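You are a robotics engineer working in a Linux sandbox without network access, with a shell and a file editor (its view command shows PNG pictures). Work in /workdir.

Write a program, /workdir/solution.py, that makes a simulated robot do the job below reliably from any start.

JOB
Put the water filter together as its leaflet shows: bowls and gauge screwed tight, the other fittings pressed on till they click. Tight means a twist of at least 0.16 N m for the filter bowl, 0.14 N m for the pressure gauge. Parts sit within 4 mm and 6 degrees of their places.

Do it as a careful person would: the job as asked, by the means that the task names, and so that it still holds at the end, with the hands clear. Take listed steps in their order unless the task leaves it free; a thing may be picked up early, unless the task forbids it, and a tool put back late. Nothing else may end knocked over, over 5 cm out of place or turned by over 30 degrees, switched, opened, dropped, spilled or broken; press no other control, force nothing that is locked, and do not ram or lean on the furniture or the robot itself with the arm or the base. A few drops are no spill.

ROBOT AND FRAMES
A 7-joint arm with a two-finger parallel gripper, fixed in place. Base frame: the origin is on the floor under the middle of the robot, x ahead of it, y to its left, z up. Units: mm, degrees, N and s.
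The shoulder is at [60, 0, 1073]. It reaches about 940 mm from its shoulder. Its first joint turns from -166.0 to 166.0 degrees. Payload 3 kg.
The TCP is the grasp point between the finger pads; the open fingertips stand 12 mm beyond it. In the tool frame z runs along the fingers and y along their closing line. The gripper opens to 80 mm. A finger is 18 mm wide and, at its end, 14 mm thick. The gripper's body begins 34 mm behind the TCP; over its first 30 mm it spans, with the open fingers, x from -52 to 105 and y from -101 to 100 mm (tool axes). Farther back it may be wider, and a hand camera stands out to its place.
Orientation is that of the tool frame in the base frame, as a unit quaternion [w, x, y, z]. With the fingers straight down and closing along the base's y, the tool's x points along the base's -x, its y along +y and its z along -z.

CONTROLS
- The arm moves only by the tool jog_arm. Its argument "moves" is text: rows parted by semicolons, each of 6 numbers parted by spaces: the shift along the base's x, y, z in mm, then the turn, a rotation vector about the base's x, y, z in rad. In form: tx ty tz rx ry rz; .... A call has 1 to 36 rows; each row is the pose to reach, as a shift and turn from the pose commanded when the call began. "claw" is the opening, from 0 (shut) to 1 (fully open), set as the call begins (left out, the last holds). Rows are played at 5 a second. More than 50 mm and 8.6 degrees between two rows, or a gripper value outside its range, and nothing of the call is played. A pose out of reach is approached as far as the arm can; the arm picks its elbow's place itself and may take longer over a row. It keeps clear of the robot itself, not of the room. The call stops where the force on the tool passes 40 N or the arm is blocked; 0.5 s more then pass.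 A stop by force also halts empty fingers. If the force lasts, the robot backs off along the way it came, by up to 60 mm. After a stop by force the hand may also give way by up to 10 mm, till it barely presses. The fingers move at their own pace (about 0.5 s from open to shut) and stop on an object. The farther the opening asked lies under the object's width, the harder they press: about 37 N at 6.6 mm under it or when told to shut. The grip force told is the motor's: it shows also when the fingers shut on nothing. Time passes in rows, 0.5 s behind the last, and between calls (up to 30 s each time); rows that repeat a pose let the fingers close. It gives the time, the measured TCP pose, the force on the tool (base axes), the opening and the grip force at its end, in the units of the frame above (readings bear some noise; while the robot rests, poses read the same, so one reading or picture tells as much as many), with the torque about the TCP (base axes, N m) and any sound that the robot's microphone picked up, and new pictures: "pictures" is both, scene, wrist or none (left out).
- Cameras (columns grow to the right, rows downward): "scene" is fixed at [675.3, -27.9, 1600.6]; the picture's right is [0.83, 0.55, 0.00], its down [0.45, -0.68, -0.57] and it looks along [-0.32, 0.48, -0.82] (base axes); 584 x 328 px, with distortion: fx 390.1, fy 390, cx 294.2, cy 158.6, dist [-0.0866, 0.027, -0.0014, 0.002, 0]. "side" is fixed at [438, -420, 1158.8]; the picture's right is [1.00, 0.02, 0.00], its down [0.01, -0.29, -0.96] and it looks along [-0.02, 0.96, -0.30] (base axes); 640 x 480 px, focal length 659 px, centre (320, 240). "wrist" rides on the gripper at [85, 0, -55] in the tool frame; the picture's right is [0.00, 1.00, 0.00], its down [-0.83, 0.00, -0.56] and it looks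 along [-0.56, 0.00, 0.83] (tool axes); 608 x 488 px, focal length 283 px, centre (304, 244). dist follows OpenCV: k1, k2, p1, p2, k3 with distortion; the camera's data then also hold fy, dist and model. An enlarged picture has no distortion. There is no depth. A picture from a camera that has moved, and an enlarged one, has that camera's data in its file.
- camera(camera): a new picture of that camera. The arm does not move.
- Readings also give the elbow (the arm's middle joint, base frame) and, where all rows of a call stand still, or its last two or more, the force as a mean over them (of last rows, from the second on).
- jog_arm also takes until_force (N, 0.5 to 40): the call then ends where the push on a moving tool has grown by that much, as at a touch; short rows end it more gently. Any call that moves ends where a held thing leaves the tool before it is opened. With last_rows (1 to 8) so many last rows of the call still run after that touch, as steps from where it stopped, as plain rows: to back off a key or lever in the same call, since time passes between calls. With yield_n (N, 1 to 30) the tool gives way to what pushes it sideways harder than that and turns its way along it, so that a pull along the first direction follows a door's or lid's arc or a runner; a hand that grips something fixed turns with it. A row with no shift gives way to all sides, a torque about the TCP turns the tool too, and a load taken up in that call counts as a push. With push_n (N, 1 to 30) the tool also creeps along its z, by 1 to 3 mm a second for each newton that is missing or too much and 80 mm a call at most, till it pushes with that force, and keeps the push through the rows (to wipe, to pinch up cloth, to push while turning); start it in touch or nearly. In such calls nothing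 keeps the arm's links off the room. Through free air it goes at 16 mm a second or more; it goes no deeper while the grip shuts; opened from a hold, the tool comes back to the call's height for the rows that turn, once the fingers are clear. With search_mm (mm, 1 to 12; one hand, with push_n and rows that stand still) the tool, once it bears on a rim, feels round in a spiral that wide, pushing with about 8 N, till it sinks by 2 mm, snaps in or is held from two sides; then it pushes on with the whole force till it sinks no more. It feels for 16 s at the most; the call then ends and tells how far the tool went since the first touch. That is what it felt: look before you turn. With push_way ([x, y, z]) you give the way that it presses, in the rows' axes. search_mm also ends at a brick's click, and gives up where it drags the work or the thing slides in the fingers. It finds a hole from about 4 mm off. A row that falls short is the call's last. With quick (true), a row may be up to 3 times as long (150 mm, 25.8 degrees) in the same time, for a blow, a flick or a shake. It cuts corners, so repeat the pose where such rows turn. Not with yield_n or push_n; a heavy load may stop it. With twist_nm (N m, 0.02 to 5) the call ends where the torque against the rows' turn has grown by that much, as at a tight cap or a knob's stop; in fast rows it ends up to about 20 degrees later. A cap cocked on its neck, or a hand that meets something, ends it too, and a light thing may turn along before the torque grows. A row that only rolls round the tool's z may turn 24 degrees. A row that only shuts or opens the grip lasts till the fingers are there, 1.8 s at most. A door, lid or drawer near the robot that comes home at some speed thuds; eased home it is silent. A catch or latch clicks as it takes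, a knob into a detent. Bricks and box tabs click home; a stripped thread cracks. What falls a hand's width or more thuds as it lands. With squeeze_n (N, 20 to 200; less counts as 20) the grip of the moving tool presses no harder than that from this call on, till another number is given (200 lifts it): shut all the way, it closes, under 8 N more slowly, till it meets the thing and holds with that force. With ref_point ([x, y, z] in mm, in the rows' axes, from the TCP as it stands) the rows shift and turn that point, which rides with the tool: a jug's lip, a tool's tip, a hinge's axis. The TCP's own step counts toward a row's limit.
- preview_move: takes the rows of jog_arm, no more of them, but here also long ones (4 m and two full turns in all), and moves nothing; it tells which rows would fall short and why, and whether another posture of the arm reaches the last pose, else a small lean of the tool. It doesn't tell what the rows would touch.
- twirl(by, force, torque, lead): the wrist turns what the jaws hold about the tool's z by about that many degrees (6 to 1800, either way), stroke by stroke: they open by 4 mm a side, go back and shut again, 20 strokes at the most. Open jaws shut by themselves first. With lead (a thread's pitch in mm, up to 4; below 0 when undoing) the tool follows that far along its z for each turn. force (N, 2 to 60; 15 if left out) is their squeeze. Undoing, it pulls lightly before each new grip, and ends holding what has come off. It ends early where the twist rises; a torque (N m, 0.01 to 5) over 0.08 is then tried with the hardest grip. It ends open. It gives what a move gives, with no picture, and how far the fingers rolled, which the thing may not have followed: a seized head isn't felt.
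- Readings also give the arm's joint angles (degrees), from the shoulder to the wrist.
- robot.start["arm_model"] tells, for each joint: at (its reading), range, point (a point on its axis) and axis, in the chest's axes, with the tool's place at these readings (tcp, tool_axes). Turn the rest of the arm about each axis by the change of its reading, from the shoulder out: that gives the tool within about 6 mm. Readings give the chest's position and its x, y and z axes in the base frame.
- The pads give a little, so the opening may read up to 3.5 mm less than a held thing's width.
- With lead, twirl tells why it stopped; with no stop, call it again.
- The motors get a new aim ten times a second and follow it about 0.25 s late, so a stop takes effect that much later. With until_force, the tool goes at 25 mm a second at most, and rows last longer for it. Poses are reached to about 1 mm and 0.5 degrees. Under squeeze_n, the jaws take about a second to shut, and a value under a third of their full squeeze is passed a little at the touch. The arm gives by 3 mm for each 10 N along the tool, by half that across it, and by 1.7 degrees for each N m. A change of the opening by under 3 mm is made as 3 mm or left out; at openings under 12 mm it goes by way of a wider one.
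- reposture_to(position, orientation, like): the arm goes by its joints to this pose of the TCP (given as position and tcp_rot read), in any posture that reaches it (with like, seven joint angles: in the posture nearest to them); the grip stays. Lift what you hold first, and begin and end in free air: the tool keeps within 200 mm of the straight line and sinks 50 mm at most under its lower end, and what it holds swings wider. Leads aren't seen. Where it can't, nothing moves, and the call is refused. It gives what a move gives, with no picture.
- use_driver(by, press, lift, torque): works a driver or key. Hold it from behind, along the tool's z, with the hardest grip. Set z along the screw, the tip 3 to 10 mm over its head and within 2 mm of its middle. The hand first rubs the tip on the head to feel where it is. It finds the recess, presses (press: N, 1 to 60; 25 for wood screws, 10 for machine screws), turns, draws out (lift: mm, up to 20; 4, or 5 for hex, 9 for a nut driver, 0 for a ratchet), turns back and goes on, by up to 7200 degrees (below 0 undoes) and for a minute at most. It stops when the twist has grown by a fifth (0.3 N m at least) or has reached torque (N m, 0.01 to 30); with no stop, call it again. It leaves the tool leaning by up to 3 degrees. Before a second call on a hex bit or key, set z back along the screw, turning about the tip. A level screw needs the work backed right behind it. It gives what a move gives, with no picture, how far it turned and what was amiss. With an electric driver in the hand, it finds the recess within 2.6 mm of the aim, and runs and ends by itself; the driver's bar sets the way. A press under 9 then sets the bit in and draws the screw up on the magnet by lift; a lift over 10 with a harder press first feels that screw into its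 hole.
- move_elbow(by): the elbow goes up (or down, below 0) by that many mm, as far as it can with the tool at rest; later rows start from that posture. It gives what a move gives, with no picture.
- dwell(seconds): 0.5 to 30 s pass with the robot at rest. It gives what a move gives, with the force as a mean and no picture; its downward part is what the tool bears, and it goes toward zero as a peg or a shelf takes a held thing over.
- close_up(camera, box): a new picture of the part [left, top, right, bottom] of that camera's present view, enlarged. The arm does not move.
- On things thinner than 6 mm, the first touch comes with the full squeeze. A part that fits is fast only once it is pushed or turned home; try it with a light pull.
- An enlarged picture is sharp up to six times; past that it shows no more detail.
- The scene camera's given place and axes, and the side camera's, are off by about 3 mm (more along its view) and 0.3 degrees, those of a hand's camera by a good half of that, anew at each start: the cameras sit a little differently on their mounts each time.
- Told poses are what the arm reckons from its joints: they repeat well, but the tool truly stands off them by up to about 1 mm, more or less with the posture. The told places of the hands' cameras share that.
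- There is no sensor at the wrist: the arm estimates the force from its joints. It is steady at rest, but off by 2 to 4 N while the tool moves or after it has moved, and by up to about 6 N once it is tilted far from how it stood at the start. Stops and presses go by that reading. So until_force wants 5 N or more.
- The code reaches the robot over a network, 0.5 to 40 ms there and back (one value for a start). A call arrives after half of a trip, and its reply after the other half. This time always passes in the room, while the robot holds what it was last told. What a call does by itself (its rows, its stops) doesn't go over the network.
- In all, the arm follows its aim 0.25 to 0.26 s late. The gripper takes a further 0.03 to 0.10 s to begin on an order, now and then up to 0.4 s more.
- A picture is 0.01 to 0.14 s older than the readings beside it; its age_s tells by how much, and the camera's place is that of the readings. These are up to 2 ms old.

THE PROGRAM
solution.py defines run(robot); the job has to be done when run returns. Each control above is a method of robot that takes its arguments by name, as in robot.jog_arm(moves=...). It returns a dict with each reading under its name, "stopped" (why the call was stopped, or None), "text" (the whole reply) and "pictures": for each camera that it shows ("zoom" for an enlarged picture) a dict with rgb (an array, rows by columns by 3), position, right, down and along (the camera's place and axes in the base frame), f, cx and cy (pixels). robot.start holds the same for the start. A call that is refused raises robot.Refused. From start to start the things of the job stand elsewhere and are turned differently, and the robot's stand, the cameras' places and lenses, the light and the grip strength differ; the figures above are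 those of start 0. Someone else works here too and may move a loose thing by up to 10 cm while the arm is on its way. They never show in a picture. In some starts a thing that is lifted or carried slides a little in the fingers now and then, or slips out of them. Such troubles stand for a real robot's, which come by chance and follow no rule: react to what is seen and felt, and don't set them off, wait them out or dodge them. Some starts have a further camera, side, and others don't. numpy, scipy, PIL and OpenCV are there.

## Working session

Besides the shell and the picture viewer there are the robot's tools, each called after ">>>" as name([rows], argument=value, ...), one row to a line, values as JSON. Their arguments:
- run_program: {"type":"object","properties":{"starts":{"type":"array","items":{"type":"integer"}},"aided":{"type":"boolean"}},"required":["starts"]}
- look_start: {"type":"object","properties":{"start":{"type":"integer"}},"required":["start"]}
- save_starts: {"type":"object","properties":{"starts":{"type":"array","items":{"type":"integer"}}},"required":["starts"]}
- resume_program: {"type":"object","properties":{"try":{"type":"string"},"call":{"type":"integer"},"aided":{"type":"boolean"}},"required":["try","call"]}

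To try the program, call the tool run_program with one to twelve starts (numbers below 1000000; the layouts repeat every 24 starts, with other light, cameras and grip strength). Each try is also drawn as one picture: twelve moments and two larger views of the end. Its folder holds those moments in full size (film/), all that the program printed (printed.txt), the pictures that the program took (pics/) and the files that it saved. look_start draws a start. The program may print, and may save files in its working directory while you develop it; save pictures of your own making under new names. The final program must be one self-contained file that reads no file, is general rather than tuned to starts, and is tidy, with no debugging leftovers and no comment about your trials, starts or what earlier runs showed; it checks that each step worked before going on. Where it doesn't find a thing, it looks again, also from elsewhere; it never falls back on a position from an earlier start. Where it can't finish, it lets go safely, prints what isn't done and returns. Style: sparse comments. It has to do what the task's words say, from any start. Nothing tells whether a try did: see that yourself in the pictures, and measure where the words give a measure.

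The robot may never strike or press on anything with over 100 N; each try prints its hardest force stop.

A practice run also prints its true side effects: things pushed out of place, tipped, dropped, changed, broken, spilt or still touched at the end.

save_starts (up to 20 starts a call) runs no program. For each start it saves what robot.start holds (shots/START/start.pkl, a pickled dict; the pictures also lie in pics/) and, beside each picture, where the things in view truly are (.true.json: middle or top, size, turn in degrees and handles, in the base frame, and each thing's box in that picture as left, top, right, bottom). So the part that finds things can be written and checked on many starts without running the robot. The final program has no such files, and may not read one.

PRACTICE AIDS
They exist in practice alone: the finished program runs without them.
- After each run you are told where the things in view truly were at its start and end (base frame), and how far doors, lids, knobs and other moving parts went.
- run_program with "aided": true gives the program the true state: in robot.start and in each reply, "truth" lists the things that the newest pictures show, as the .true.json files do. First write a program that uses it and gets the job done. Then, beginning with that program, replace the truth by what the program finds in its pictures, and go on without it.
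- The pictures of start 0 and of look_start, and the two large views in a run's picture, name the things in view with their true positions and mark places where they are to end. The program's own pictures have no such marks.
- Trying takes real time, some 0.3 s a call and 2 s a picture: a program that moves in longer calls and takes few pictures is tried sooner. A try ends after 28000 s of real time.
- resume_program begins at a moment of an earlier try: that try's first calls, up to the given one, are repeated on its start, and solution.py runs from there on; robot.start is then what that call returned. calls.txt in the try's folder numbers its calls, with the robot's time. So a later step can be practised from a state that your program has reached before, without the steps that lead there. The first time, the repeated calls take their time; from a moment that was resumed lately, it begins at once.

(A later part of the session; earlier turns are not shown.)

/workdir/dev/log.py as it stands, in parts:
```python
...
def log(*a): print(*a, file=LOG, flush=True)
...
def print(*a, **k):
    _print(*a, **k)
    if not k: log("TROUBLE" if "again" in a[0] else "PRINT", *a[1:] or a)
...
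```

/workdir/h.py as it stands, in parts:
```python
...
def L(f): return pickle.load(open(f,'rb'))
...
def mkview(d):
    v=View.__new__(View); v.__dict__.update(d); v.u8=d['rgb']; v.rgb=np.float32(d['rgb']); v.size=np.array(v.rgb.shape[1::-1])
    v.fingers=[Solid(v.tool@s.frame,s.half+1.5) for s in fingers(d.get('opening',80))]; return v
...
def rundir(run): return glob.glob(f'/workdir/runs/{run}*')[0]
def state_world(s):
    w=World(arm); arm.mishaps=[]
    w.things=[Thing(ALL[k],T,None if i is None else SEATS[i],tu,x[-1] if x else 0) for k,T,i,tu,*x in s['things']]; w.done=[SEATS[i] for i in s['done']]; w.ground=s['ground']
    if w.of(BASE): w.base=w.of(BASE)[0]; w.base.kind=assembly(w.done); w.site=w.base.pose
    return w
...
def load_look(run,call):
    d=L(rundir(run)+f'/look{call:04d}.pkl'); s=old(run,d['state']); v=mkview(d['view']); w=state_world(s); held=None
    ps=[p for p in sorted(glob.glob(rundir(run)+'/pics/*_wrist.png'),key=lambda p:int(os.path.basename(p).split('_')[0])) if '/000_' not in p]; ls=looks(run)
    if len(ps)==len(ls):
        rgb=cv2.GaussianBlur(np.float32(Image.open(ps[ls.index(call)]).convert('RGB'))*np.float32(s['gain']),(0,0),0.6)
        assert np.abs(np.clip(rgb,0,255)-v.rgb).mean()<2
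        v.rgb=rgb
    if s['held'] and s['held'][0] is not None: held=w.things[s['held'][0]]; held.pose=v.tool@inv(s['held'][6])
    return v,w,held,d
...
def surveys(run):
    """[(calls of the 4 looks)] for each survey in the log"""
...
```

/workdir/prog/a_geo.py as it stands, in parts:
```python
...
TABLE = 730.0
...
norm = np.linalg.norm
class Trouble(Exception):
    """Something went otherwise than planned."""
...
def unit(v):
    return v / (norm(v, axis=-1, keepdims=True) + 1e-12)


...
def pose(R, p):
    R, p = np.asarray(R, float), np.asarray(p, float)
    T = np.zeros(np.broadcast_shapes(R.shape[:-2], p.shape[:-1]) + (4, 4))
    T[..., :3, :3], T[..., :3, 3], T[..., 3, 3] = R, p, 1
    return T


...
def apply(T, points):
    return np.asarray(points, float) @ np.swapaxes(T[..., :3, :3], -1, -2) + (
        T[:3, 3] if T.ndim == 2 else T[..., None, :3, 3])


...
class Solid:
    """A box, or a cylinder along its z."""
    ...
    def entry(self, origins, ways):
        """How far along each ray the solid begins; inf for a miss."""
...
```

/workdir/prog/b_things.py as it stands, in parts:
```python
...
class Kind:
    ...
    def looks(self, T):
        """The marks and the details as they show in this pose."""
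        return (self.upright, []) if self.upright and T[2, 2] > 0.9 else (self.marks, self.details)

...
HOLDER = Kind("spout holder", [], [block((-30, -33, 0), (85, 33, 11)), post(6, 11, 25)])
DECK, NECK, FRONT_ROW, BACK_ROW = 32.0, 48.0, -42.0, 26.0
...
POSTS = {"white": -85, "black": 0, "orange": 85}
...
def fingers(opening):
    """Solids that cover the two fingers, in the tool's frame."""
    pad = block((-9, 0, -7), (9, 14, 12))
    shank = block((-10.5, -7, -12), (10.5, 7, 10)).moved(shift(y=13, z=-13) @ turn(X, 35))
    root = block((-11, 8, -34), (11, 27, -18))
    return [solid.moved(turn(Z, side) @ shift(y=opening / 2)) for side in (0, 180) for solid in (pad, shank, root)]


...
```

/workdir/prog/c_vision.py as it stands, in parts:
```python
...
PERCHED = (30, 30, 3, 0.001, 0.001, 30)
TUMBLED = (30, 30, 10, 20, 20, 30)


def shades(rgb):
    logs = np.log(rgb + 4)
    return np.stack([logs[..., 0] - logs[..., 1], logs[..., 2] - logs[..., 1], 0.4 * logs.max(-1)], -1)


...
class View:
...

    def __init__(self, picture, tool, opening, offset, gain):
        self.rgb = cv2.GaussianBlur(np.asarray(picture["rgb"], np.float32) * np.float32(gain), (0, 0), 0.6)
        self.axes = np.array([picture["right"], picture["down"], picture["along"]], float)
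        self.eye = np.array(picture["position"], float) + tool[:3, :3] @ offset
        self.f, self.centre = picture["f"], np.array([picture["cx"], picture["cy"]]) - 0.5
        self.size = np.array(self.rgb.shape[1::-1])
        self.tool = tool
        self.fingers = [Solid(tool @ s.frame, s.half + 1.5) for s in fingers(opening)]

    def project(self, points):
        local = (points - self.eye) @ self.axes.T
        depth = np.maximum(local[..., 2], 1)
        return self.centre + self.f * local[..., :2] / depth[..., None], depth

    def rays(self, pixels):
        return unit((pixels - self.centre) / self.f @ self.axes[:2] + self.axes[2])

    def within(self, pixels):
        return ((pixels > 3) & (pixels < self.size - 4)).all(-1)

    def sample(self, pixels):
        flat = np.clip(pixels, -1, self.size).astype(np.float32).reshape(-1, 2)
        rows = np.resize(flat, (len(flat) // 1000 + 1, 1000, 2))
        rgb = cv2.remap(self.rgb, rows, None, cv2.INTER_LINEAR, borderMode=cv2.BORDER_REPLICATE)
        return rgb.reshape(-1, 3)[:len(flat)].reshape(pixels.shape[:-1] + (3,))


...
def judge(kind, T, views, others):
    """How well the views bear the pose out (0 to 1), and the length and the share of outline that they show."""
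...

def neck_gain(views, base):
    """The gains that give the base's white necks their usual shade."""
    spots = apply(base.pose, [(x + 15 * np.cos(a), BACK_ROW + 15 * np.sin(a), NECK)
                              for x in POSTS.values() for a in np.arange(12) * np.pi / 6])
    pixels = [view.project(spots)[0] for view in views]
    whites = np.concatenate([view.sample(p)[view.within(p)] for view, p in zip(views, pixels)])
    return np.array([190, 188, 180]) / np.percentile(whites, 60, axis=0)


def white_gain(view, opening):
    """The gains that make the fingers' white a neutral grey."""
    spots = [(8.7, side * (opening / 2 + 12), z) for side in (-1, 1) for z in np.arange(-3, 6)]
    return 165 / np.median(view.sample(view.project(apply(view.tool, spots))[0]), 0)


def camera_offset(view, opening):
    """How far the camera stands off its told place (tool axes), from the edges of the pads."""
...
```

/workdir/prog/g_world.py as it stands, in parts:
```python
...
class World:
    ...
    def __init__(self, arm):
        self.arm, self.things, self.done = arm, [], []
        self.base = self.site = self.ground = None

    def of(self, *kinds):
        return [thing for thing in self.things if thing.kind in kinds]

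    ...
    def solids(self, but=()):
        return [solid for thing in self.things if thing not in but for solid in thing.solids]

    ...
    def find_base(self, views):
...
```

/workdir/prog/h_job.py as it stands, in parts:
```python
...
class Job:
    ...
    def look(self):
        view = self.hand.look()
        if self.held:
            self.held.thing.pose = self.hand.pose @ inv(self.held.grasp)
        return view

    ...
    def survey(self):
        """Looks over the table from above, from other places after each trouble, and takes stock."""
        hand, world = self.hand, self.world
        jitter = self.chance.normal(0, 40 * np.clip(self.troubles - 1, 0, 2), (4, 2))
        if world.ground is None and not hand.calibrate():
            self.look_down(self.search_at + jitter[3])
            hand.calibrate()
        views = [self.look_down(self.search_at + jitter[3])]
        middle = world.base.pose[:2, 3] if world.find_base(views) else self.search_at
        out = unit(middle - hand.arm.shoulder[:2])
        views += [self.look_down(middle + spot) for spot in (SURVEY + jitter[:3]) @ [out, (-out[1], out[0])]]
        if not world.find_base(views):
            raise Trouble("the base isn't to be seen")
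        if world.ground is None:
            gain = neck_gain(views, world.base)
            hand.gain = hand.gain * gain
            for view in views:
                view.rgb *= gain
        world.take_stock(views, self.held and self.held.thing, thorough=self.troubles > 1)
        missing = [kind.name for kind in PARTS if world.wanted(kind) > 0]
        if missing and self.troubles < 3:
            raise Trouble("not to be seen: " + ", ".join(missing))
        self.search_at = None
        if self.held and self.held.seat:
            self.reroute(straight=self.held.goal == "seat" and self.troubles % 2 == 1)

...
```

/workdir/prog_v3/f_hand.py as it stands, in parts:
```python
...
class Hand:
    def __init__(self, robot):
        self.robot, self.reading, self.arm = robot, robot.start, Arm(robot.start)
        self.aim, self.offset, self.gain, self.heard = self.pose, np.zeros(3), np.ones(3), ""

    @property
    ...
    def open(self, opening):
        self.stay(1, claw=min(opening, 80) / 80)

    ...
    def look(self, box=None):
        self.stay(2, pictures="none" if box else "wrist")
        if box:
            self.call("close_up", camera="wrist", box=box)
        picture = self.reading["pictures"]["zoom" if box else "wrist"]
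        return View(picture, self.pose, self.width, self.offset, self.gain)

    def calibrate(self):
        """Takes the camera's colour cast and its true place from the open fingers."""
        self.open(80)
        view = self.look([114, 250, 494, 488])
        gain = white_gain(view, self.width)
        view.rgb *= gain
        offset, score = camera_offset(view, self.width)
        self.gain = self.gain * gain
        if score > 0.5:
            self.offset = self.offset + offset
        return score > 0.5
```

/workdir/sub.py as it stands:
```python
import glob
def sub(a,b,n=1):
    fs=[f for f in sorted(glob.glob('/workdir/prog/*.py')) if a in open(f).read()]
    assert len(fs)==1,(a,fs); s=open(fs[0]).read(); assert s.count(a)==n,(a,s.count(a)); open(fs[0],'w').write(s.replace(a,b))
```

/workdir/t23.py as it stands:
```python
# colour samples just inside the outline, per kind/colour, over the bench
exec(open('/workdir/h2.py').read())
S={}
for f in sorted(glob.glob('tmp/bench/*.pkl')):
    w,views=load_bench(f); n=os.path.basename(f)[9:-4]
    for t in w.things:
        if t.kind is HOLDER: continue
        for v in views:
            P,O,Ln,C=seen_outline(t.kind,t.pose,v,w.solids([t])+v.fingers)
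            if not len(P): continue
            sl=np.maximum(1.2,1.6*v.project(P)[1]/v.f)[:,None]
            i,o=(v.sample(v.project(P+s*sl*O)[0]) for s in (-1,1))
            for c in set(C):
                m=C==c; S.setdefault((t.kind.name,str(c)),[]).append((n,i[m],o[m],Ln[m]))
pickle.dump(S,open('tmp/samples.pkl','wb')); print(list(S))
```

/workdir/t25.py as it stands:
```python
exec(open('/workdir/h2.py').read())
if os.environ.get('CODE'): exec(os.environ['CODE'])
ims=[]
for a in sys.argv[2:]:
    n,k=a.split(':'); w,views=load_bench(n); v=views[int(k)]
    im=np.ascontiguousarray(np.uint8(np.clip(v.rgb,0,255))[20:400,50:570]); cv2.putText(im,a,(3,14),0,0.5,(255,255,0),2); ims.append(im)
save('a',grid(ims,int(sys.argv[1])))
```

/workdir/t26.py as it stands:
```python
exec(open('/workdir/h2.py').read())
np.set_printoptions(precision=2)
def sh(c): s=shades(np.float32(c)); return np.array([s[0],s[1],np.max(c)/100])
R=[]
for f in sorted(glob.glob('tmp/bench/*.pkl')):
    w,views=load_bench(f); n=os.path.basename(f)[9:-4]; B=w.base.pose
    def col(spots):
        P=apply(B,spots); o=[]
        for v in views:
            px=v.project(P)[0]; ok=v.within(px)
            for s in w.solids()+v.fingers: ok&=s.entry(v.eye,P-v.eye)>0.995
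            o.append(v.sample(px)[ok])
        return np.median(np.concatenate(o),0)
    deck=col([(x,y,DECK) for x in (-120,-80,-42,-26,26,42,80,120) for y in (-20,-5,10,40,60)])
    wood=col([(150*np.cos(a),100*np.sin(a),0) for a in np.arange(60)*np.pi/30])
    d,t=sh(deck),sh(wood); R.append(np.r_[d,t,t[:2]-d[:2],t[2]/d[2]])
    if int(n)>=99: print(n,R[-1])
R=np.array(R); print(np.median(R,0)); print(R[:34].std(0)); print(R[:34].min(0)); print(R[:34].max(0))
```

```bash
cd /workdir && export OMP_NUM_THREADS=1; cp -r prog prog_v4; mkdir -p tmp/bench2; cat > t27.py <<'E'
# bench with raw pictures and the finger gain
exec(open('/workdir/h2.py').read())
for f in sorted(glob.glob('tmp/bench/*.pkl')):
    run=os.path.basename(f)[:-4]; st,vs=L(f); cs=surveys(run)[0]; ls=looks(run)
    ps=[p for p in sorted(glob.glob(rundir(run)+'/pics/*_wrist.png'),key=lambda p:int(os.path.basename(p).split('_')[0])) if '/000_' not in p]
    if len(ps)!=len(ls): print(run,'no raw',len(ps),len(ls)); continue
    for c,d in zip(cs,vs):
        d['raw']=np.array(Image.open(ps[ls.index(c)]).convert('RGB')); d['gain']=L(rundir(run)+f'/look{c:04d}.pkl')['state']['gain']; d.pop('rgb')
    pickle.dump((st,vs),open(f'tmp/bench2/{run}.pkl','wb'))
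E
python3 t27.py; ls tmp/bench2 | wc -l
cat > t28.py <<'E'
exec(open('/workdir/h2.py').read())
np.set_printoptions(precision=2); R=[]
for f in sorted(glob.glob('tmp/bench2/*.pkl')):
    st,vs=L(f); w=state_world(st); views=[mkview({**d,'rgb':cv2.GaussianBlur(np.float32(d['raw']*d['gain']),(0,0),2)}) for d in vs]
    def col(P):
        o=[]
        for v in views:
            px=v.project(P)[0]; ok=v.within(px)
            for s in w.solids()+v.fingers: ok&=s.entry(v.eye,P-v.eye)>0.99
            o.append(v.sample(px)[ok])
        c=np.median(np.concatenate(o),0); s=shades(c); return [s[0],s[1],c.max()/100,s[0]+0.45*s[1]]
    wood=col(apply(w.base.pose,[(170*np.cos(a),120*np.sin(a),0) for a in np.arange(60)*np.pi/30]))
    hold=col(apply(w.of(HOLDER)[0].pose,[(x,y,11.5) for x in (-20,20,40,70) for y in (-22,22)]))
    out=unit(w.base.pose[:2,3]); n=np.array([-out[1],out[0]])
    floor=col(np.array([(*(out*a+n*b),0) for a in (300,400,500) for b in (300,400,500,600)]))
    R.append(np.r_[wood,hold,floor,vs[0]['gain']])
R=np.array(R)
for q in (0,5,50,95,100): print(q,np.nanpercentile(R,q,0))
print(np.nanpercentile(R[:,7]-R[:,3],(0,5,50,95,100)),np.nanpercentile(R[:,11]-R[:,3],(0,5,50,95,100)))
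E
python3 t28.py
```

```text
030_start81 no raw 130 129
44
0 [ 0.18 -0.37  0.63  0.08  0.11 -0.42  1.1  -0.07  0.16 -0.39  0.89  0.04  0.7   0.7   0.65]
5 [ 0.21 -0.34  0.68  0.11  0.12 -0.4   1.21 -0.04  0.2  -0.37  0.93  0.09  0.77  0.79  0.74]
50 [ 0.24 -0.23  0.84  0.14  0.17 -0.32  1.7   0.03  0.24 -0.25  1.14  0.12  0.95  0.99  0.92]
95 [ 0.28 -0.2   1.34  0.16  0.21 -0.27  2.44  0.05  0.28 -0.2   2.06  0.15  1.68  1.74  1.63]
100 [ 0.3  -0.17  1.73  0.17  0.22 -0.23  3.35  0.06  0.3  -0.19  2.71  0.16  1.9   1.94  1.85]
[-0.23 -0.16 -0.11 -0.08 -0.07] [-0.08 -0.05 -0.01  0.02  0.03]
```

```bash
cd /workdir && export OMP_NUM_THREADS=1; cat > e1.py <<'E'
from sub import sub
sub('''    def __init__(self, picture, tool, opening, offset, gain):
        self.rgb = cv2.GaussianBlur(np.asarray(picture["rgb"], np.float32) * np.float32(gain), (0, 0), 0.6)
''','''    def __init__(self, picture, tool, opening, offset, gains):
        self.raw = cv2.GaussianBlur(np.asarray(picture["rgb"], np.float32), (0, 0), 0.6)
''')
sub('''        self.size = np.array(self.rgb.shape[1::-1])
''','''        self.size = np.array(self.raw.shape[1::-1])
''')
sub('''        self.fingers = [Solid(tool @ s.frame, s.half + 1.5) for s in fingers(opening)]
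''','''        self.fingers = [Solid(tool @ s.frame, s.half + 1.5) for s in fingers(opening)]
        self.balance(gains)

    def balance(self, gains):
        """Corrects the colours by the gains of the table's cells. Overexposed pixels keep their hue."""
        rays = self.rays(np.indices(self.size).T)
        spots = self.eye[:2] + rays[..., :2] * (TABLE - self.eye[2]) / np.minimum(rays[..., 2:], -0.1)
        cells = np.float32((spots - CELLS[0, 0, :2]) / CELL)
        gain = cv2.remap(np.float32(gains), cells, None, cv2.INTER_LINEAR, borderMode=cv2.BORDER_REPLICATE)
        burnt = np.clip((self.raw.max(-1, keepdims=True) - 230) / 20, 0, 1)
        self.rgb = self.raw * (gain + burnt * (gain.max(-1, keepdims=True) - gain))
''')
sub('''TUMBLED = (30, 30, 10, 20, 20, 30)
''','''TUMBLED = (30, 30, 10, 20, 20, 30)
CELL = 12
CELLS = np.insert((np.indices((201, 201)).T - 100.0) * CELL, 2, TABLE, -1)
WOOD = np.array([78, 59.5, 46.5])
''')
sub('''def neck_gain(views, base):
    """The gains that give the base's white necks their usual shade."""
    spots = apply(base.pose, [(x + 15 * np.cos(a), BACK_ROW + 15 * np.sin(a), NECK)
                              for x in POSTS.values() for a in np.arange(12) * np.pi / 6])
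    pixels = [view.project(spots)[0] for view in views]
    whites = np.concatenate([view.sample(p)[view.within(p)] for view, p in zip(views, pixels)])
    return np.array([190, 188, 180]) / np.percentile(whites, 60, axis=0)
''','''def wood_gains(views, middle):
    """For each cell of the table the gains that undo the light there, as told by the wood's colour."""
    pixels = [view.project(CELLS)[0] for view in views]
    casts = np.log(np.array([view.sample(p) + 1 for view, p in zip(views, pixels)]) / WOOD)
    warmth = casts[..., 1] - casts[..., 2]
    # Sunlight makes the wood warmer but leaves this tint as it is.
    tint = casts[..., 0] - casts[..., 1] - 0.45 * warmth
    wood = np.array([view.within(p) for view, p in zip(views, pixels)]) & (np.abs(warmth - 0.12) < 0.33)
    near = wood & (np.abs(tint) < 0.1) & (norm(CELLS[..., :2] - middle, axis=-1) < 250)
    wood &= np.abs(tint - np.median(tint[near])) < 0.05
    cast = usual = np.median(casts[near], 0)
    for _ in range(3):
        weight = wood / (1 + (norm(casts - cast, axis=-1) / 0.3) ** 2)
        sums = (weight[..., None] * np.insert(casts - usual, 3, 1, -1)).sum(0)
        sums = cv2.GaussianBlur(sums, (0, 0), 2.5) + 0.1 * cv2.GaussianBlur(sums, (0, 0), 8)
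        cast = usual + sums[..., :3] / (sums[..., 3:] + 0.01)
    return np.exp(-cast)
''')
sub('''    return 165 / np.median(view.sample(view.project(apply(view.tool, spots))[0]), 0)
''','''    return 165 / np.median(view.sample(view.project(apply(view.tool, spots))[0]), 0).reshape(1, 1, 3)
''')
sub('''        self.aim, self.offset, self.gain, self.heard = self.pose, np.zeros(3), np.ones(3), ""
''','''        self.aim, self.offset, self.gains, self.heard = self.pose, np.zeros(3), np.ones((1, 1, 3)), ""
''')
sub('''self.width, self.offset, self.gain)''','''self.width, self.offset, self.gains)''')
sub('''        view = self.look([114, 250, 494, 488])
        gain = white_gain(view, self.width)
        view.rgb *= gain
        offset, score = camera_offset(view, self.width)
        self.gain = self.gain * gain
''','''        self.gains = np.ones((1, 1, 3))
        view = self.look([114, 250, 494, 488])
        self.gains = white_gain(view, self.width)
        view.balance(self.gains)
        offset, score = camera_offset(view, self.width)
''')
sub('''        if not world.find_base(views):
            raise Trouble("the base isn't to be seen")
        if world.ground is None:
            gain = neck_gain(views, world.base)
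            hand.gain = hand.gain * gain
            for view in views:
                view.rgb *= gain
''','''        if world.ground is None:
            hand.gains = hand.gains * wood_gains(views, middle)
            for view in views:
                view.balance(hand.gains)
        if not world.find_base(views):
            raise Trouble("the base isn't to be seen")
''')
E
python3 e1.py && cat >> h2.py <<'E'
def raw_views(vs,middle):
    views=[mkview({**d,'rgb':d['raw']}) for d in vs]
    for v in views: v.raw=cv2.GaussianBlur(np.float32(v.u8),(0,0),0.6); v.balance(v.gain.reshape(1,1,3))
    g=views[0].gain*wood_gains(views,middle)
    for v in views: v.balance(g); v.gains=g
    return views
def load_bench(f):
    st,vs=L(f if '/' in f else glob.glob(f'/workdir/tmp/bench2/*start{f}.pkl')[0]); w=state_world(st); return w,raw_views(vs,w.base.pose[:2,3])
E
sed -i 's#tmp/bench/#tmp/bench2/#' bench.py t23.py t26.py; rm -f tmp/a.png; time python3 t25.py 3 211:0 227:0 239:0 218:0 208:0 222:0 234:0 209:0 103:0
```

```text
real	0m6.328s
user	0m6.208s
sys	0m0.206s
```

View /workdir/tmp/a.png

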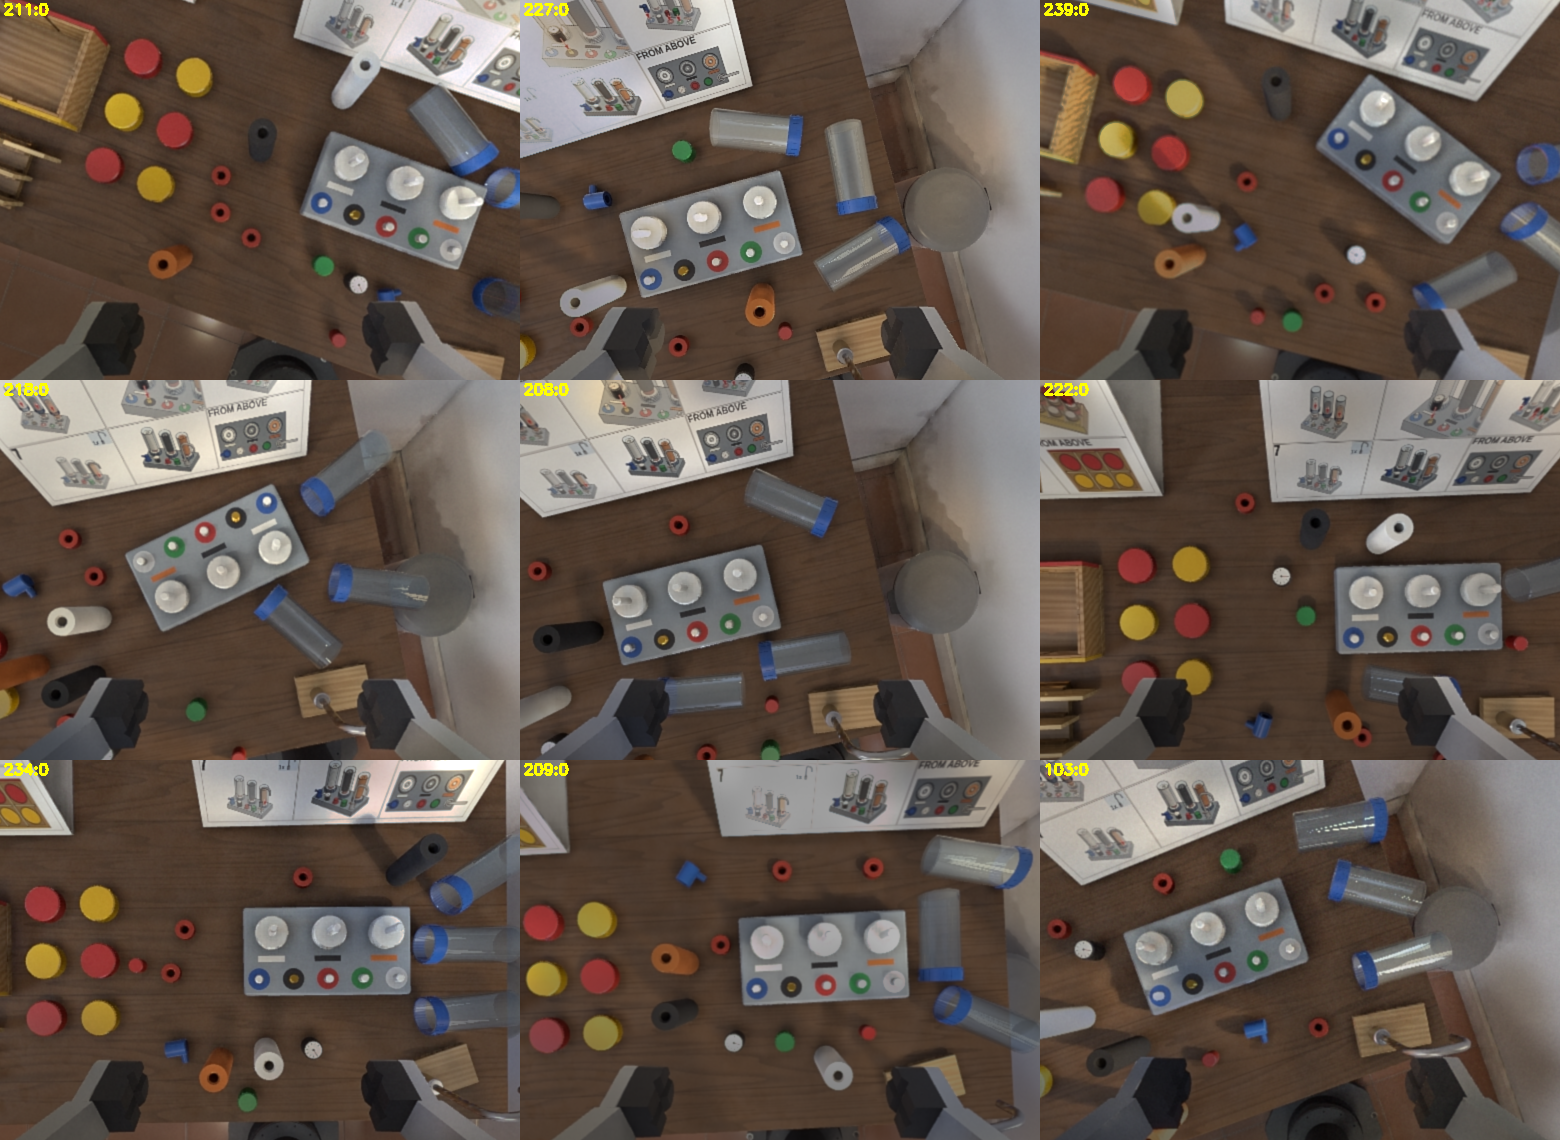

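```bash
cd /workdir && export OMP_NUM_THREADS=1; cat > t29.py <<'E'
exec(open('/workdir/h2.py').read())
from multiprocessing import Pool
def variant(g,kb,kc,usual):
    c=np.log(g)-usual; m=c.mean(-1,keepdims=True); return np.exp(usual+kb*m+kc*(c-m))
VAR=eval(sys.argv[1])
def one(f):
    w,views=load_bench(f); out={}; g=views[0].gains
    near=norm(CELLS[...,:2]-w.base.pose[:2,3],axis=-1)<250; usual=np.median(np.log(g[near]),0)
    for var in VAR:
        if var=='old': vs=[mkview(d) for d in L(f.replace('bench2','bench'))[1]]
        else:
            vs=views
            for v in vs: v.balance(variant(g,*var,usual))
        for t in w.things:
            if t.kind is not HOLDER: out.setdefault((t.kind.name,var),[]).append((judge(t.kind,t.pose,vs,w.solids([t]))[0],f[-7:-4].lstrip('t')))
    return out
with Pool(2) as p: R=p.map(one,sorted(glob.glob('tmp/bench2/*.pkl')),1)
for name in dict.fromkeys(k[0] for k in R[0]):
    s=f'{name[:9]:9}'
    for var in VAR:
        x=sorted(sum((r.get((name,var),[]) for r in R),[])); s+=f' | {x[0][1]:>3}:'+' '.join(f'{v:.2f}'[1:] for v in (x[0][0],x[1][0],x[4][0],x[len(x)//2][0]))
    print(s)
E
time python3 t29.py "['old',(1,1),(0.7,1),(0.4,1),(0.6,0.7),(0,0)]"
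```

```text
filter ba |  80:.68 .71 .74 .79 |  80:.69 .73 .75 .81 |  80:.70 .73 .76 .82 |  80:.70 .73 .77 .82 |  80:.70 .73 .77 .82 |  80:.69 .73 .76 .82
leaflet   |  80:.81 .81 .90 .98 |  80:.81 .88 .93 .98 |  80:.80 .89 .93 .98 |  80:.79 .87 .89 .98 |  80:.80 .89 .92 .98 |  76:.71 .75 .87 .98
jar lid   |  67:.50 .55 .62 .96 |  99:.33 .33 .44 .95 |  99:.34 .37 .45 .95 |  99:.37 .38 .49 .95 | 239:.39 .40 .47 .95 | 239:.43 .47 .56 .95
ceramic c | 103:.48 .66 .73 .92 | 103:.30 .56 .70 .90 | 103:.39 .58 .72 .90 | 103:.41 .59 .73 .92 | 103:.45 .61 .72 .90 | 103:.49 .60 .76 .91
sediment  |  93:.64 .76 .78 .86 |  70:.45 .47 .58 .72 |  70:.57 .62 .65 .75 |  93:.63 .65 .69 .77 |  70:.62 .64 .67 .77 |  93:.56 .63 .71 .80
carbon ca | 103:.08 .35 .54 .79 |  67:.58 .59 .64 .80 |  67:.58 .59 .64 .80 |  67:.57 .58 .64 .80 | 103:.54 .57 .64 .79 | 103:.15 .40 .63 .79
filter bo | 209:.40 .49 .56 .79 |  79:.51 .55 .58 .75 |  79:.50 .55 .58 .75 |  79:.50 .55 .58 .75 |  79:.53 .57 .58 .76 | 103:.57 .57 .58 .77
seal      |  93:.79 .86 .89 .97 |  93:.79 .87 .92 .97 |  93:.80 .87 .92 .97 |  93:.80 .87 .92 .97 |  93:.80 .87 .92 .97 |  93:.80 .87 .90 .97
tap knob  |  88:.67 .88 .89 .95 |  88:.65 .83 .87 .95 |  88:.65 .84 .88 .95 |  88:.66 .85 .88 .95 |  88:.66 .86 .87 .95 |  88:.67 .87 .89 .95
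drain cap |  50:.57 .66 .84 .95 |  50:.64 .67 .89 .95 |  50:.64 .67 .90 .95 |  50:.65 .66 .90 .95 |  50:.63 .67 .89 .95 |  50:.59 .66 .87 .95
inlet elb |  57:.51 .58 .73 .92 |  57:.47 .58 .69 .90 |  57:.47 .58 .69 .90 |  57:.47 .58 .69 .91 |  57:.48 .58 .70 .91 |  57:.51 .58 .71 .91
pressure  | 218:.50 .56 .57 .65 |  51:.48 .57 .61 .71 | 218:.55 .59 .61 .69 | 218:.54 .58 .60 .69 | 218:.54 .59 .62 .69 | 218:.49 .57 .60 .68
spout     |  95:.61 .61 .64 .68 |  79:.58 .61 .63 .67 |  79:.58 .60 .62 .67 |  79:.58 .60 .62 .67 |  79:.61 .62 .64 .68 |  95:.61 .62 .64 .69
real	1m51.175s
user	3m36.902s
sys	0m1.128s
```

```bash
cd /workdir && export OMP_NUM_THREADS=1; python3 - <<'E'
from sub import sub
sub('''    return np.exp(-cast)
''','''    # Paler things than wood gain less in brightness.
    return np.exp(0.4 * (cast - usual).mean(-1, keepdims=True) - cast)
''')
E
sed -i 's/if int(n)>=99: //; s/^    print(n,R.*//; s/R\[:34\]/R/g' t26.py; python3 t26.py | tail -4; python3 t23.py >/dev/null;  rm -f tmp/a.png; python3 t24.py carbon:black lid:yellow gauge:white sedi:white ceram:orange lid:red bowl:clear leaf:white
```

```text
[-0.02  0.02  1.15  0.25 -0.23  0.68  0.28 -0.25  0.59]
[0.01 0.02 0.05 0.01 0.01 0.03 0.01 0.02 0.03]
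[-0.06 -0.01  1.07  0.23 -0.24  0.6   0.24 -0.29  0.49]
[-0.    0.06  1.27  0.27 -0.18  0.73  0.31 -0.18  0.64]
```

View /workdir/tmp/a.png

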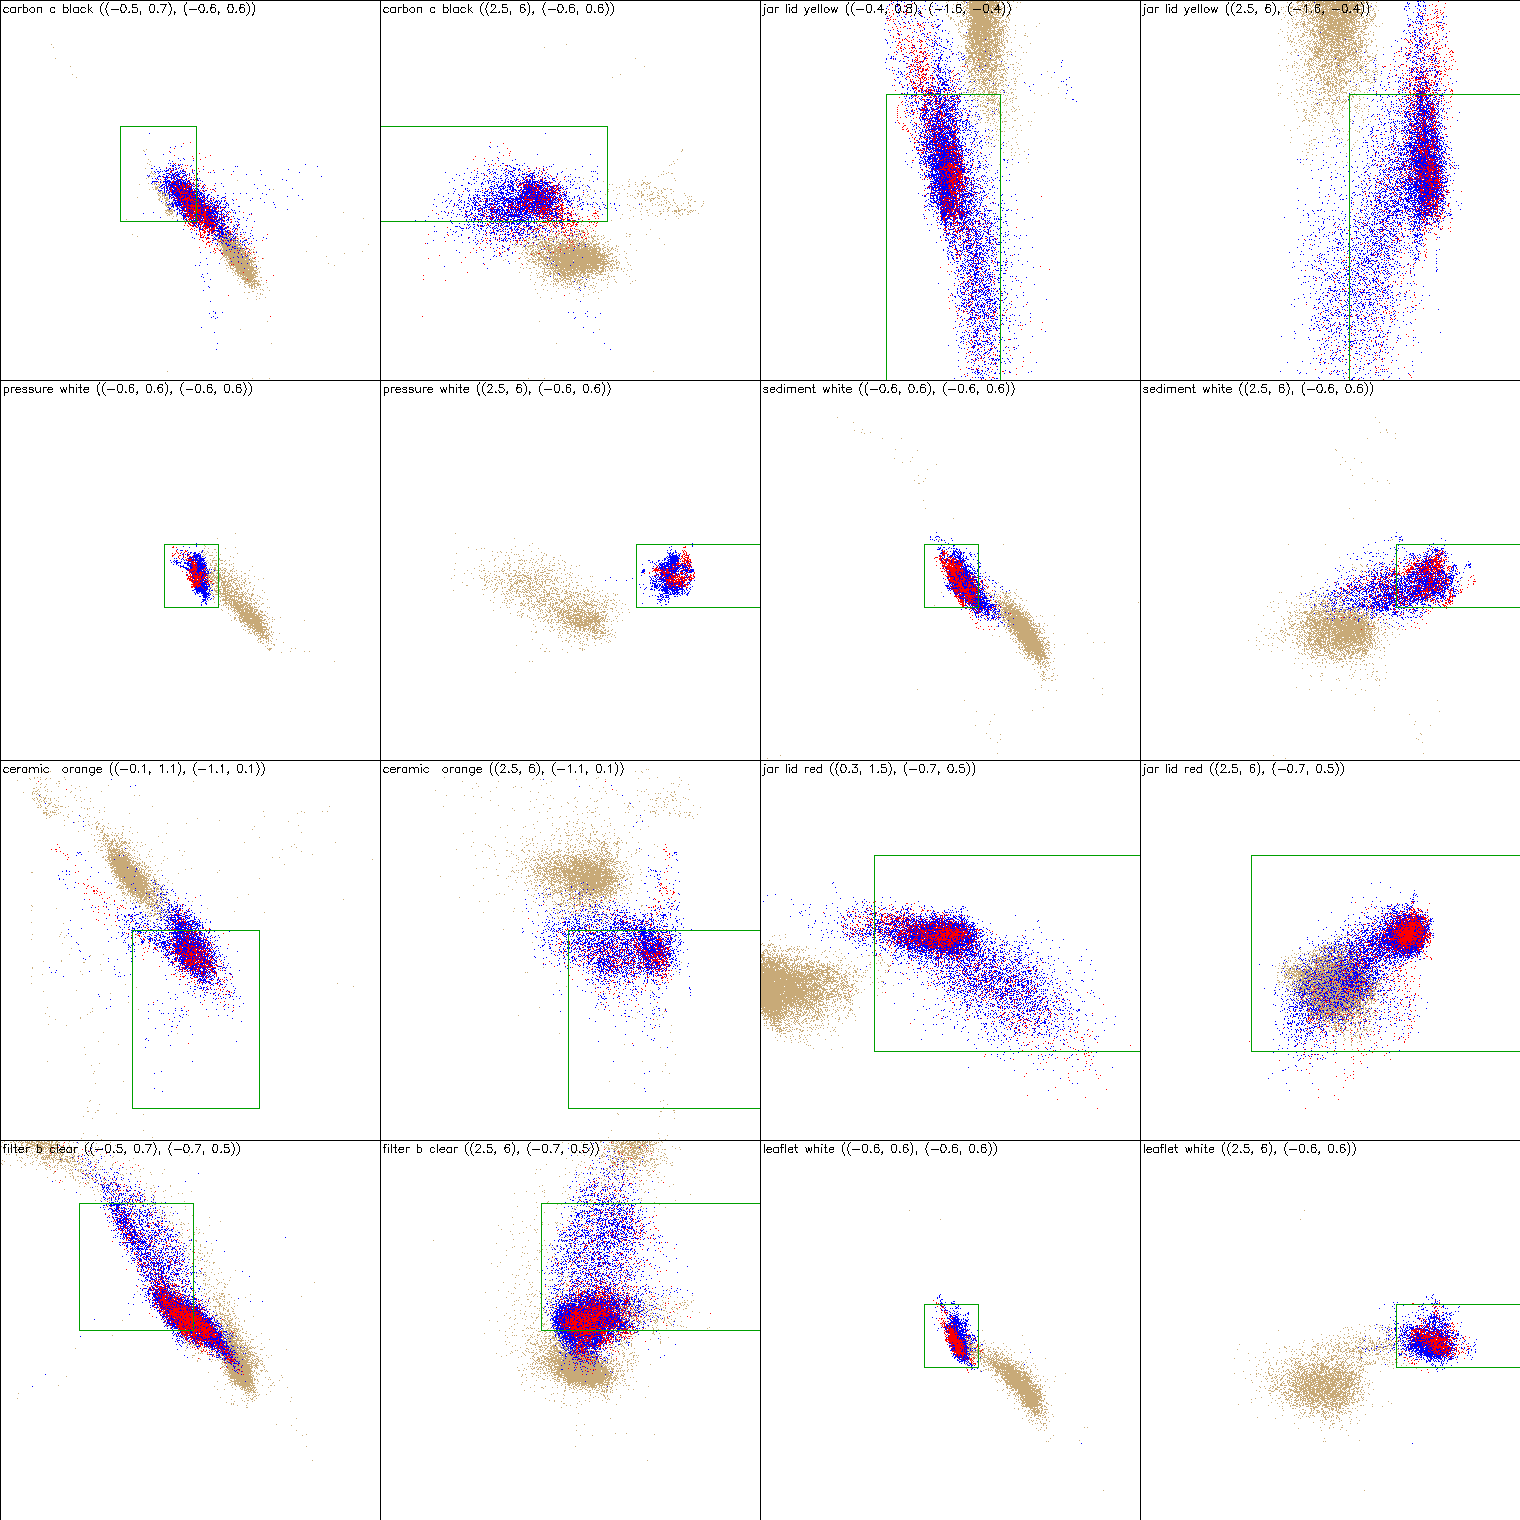

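```bash
cd /workdir && export OMP_NUM_THREADS=1; python3 - <<'E'
from sub import sub
sub('WOOD = np.array([78, 59.5, 46.5])','WOOD = np.array([89, 68.5, 54])')
sub('"red": ((0.66, 2.5)','"red": ((0.6, 2.5)')
sub('"orange": ((0.32, 0.72), (-1.0, -0.44)','"orange": ((0.29, 0.72), (-1.0, -0.41)')
sub('"yellow": ((0.0, 0.36), (-2.5, -0.7)','"yellow": ((-0.03, 0.36), (-2.5, -0.55)')
sub('"white": ((-0.08, 0.09), (-0.12, 0.08)','"white": ((-0.08, 0.09), (-0.13, 0.1)')
E
python3 t29.py "['old',(1,1)]"; timeout 570 python3 bench.py CARBON,CERAMIC,GAUGE
```

```text
filter ba |  80:.69 .73 .75 .80 |  80:.68 .72 .75 .79
leaflet   |  80:.81 .81 .90 .98 |  80:.85 .86 .91 .98
jar lid   | 239:.64 .73 .76 .94 | 103:.52 .66 .68 .95
ceramic c | 103:.50 .71 .73 .94 | 103:.46 .66 .77 .95
sediment  |  93:.64 .76 .78 .86 |  70:.69 .74 .75 .83
carbon ca | 103:.08 .35 .54 .79 |  67:.61 .62 .66 .81
filter bo | 209:.40 .49 .56 .79 |  79:.53 .58 .60 .78
seal      | 208:.86 .86 .89 .97 |  93:.87 .87 .92 .97
tap knob  |  88:.67 .88 .89 .95 |  88:.67 .88 .89 .95
drain cap |  80:.66 .67 .86 .93 |  80:.66 .73 .89 .93
inlet elb |  57:.51 .58 .73 .92 |  57:.49 .58 .72 .92
pressure  | 218:.50 .56 .57 .65 | 218:.54 .58 .61 .69
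spout     |  95:.61 .61 .64 .68 |  79:.59 .62 .63 .68
CARBON 4.9s miss [] | true 67:0.61 52:0.62 85:0.64 209:0.66 med 0.81 | false 63:0.48 55:0.38 208:0.38 80:0.37 med 0.28
CERAMIC 2.8s miss ['103'] | true 103:0.46 84:0.63 67:0.66 60:0.69 med 0.95 | false 89:0.39 234:0.36 222:0.35 84:0.33 med 0.05
Still running in the background as job /tmp/bash_jobs.1000/6e6a504bb876 (pid 11872).
```

```bash
cd /workdir && export OMP_NUM_THREADS=1; sleep 100; cat /tmp/bash_jobs.1000/6e6a504bb876/stdout | tail -2; (nohup python3 bench.py BOWL,ELBOW,SEDIMENT,SEAL,CAP,KNOB,SPOUT > tmp/bench.out 2>&1 &) ; grep -n "^take\|TROUBLE\|^deliver\|^screw\|missing\|heard: \(a \)\?thud" runs/039_start100/log.txt | cut -c1-130 | head -70
```

```text
CARBON 4.9s miss [] | true 67:0.61 52:0.62 85:0.64 209:0.66 med 0.81 | false 63:0.48 55:0.38 208:0.38 80:0.37 med 0.28
CERAMIC 2.8s miss ['103'] | true 103:0.46 84:0.63 67:0.66 60:0.69 med 0.95 | false 89:0.39 234:0.36 222:0.35 84:0.33 med 0.05
14:  missing [] leaflets 1
16:take seal at [186.2 637.6 736. ] -> seat cost 0.5 lean 0,0 grip 0
25:deliver seal seat
39:take seal at [ 38.7 669.3 736. ] -> seat cost 0.5 lean 0,0 grip 0
47:deliver seal seat
61:take seal at [335.5 762.1 736. ] -> seat cost 2.2 lean 14,14 grip 0
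69:deliver seal seat
83:take filter bowl at [447.8 675.6 758.5] -> table cost 8.5 lean 0,0 grip MAKESHIFT 69
91:deliver filter bowl table
95:TROUBLE the filter bowl met something
111:  missing [] leaflets 1
113:deliver filter bowl table
115:    #86 t178.5 n2 {'claw': 0.79} p[258.7, 523.6, 1046.7] F[-0.1, 2.2, 1.0] Tz0.01 w63.4 g0 q[70, -4, 0, 134, -17, 30, -129]  h
118:TROUBLE PROVOKED drop of filter bowl at row 2/11 z 316
137:  missing [] leaflets 1
139:take sediment cartridge at [ 72.2 584.3 777.5] -> seat cost 0.0 lean 0,0 grip 0
147:deliver sediment cartridge seat
161:take carbon cartridge at [158.6 775.3 777.5] -> seat cost 0.1 lean 7,7 grip 0
169:deliver carbon cartridge seat
182:take ceramic cartridge at [343.8 412.1 749. ] -> table cost 8.5 lean 7,7 grip MAKESHIFT 51
190:deliver ceramic cartridge table
209:  missing [] leaflets 1
211:take ceramic cartridge at [298.6 423.  749. ] -> seat cost 5.2 lean 37,52 grip 0
219:deliver ceramic cartridge seat
224:TROUBLE PROVOKED drop of ceramic cartridge at row 4/24 z 106
241:  missing [] leaflets 1
243:take ceramic cartridge at [328.3 357.9 749. ] -> table cost 9.2 lean 15,15 grip MAKESHIFT 54
251:deliver ceramic cartridge table
270:  missing [] leaflets 1
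272:take ceramic cartridge at [275.3 416.6 749. ] -> seat cost 6.5 lean 29,60 grip 2
280:deliver ceramic cartridge seat
282:TROUBLE stopped in row 4: the held thing left the tool; the commanded pose is now the measured one
299:  missing [] leaflets 1
301:take ceramic cartridge at [274.3 415.8 749. ] -> table cost 6.9 lean 7,7 grip MAKESHIFT 48
310:deliver ceramic cartridge table
327:  missing [] leaflets 1
329:take ceramic cartridge at [296.7 426.3 749. ] -> seat cost 5.2 lean 37,52 grip 0
337:deliver ceramic cartridge seat
342:TROUBLE PROVOKED drop of ceramic cartridge at row 16/23 z 142
359:  missing [] leaflets 1
361:take ceramic cartridge at [329.8 339.9 749. ] -> table cost 5.9 lean 7,7 grip MAKESHIFT 46
369:deliver ceramic cartridge table
374:TROUBLE PROVOKED drop of ceramic cartridge at row 2/12 z 62
391:  missing [] leaflets 1
393:take ceramic cartridge at [328.2 332.6 749. ] -> table cost 6.7 lean 7,7 grip MAKESHIFT 45
402:deliver ceramic cartridge table
403:    #317 t664.0 n21 {} p[277.3, 407.0, 792.2] F[0.4, 1.1, -0.3] Tz0.07 w37.2 g42 q[37, 23, 22, 138, -18, 30, 14]  heard: thud
420:  missing [] leaflets 1
422:take ceramic cartridge at [294.1 435.5 749. ] -> table cost 6.9 lean 15,75 grip 0
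430:deliver ceramic cartridge table
447:  missing [] leaflets 1
449:take spout at [553.5 635.7 801.5] -> table cost 5.0 lean 0,0 grip MAKESHIFT 27
456:TROUBLE the spout isn't where it was
475:  missing [] leaflets 1
477:take ceramic cartridge at [285.3 437.8 777.5] -> seat cost 0.0 lean 0,0 grip 0
486:deliver ceramic cartridge seat
499:take filter bowl at [150.2 661.3 758.5] -> table cost 8.5 lean 0,0 grip MAKESHIFT 66
507:deliver filter bowl table
524:  missing [] leaflets 1
526:take filter bowl at [534.5 561.4 758.5] -> table cost 8.8 lean 7,7 grip MAKESHIFT 60
535:deliver filter bowl table
553:  missing [] leaflets 1
555:take filter bowl at [283.5 424.4 759. ] -> table cost 8.0 lean 7,7 grip 3
563:deliver filter bowl table
582:  missing [] leaflets 1
584:take filter bowl at [359.2 375.9 758.5] -> seat cost 3.8 lean 52,37 grip 0
592:deliver filter bowl seat
604:screw filter bowl
649:take filter bowl at [139.9 598.  758.5] -> table cost 8.4 lean 0,0 grip 4
657:deliver filter bowl table
```

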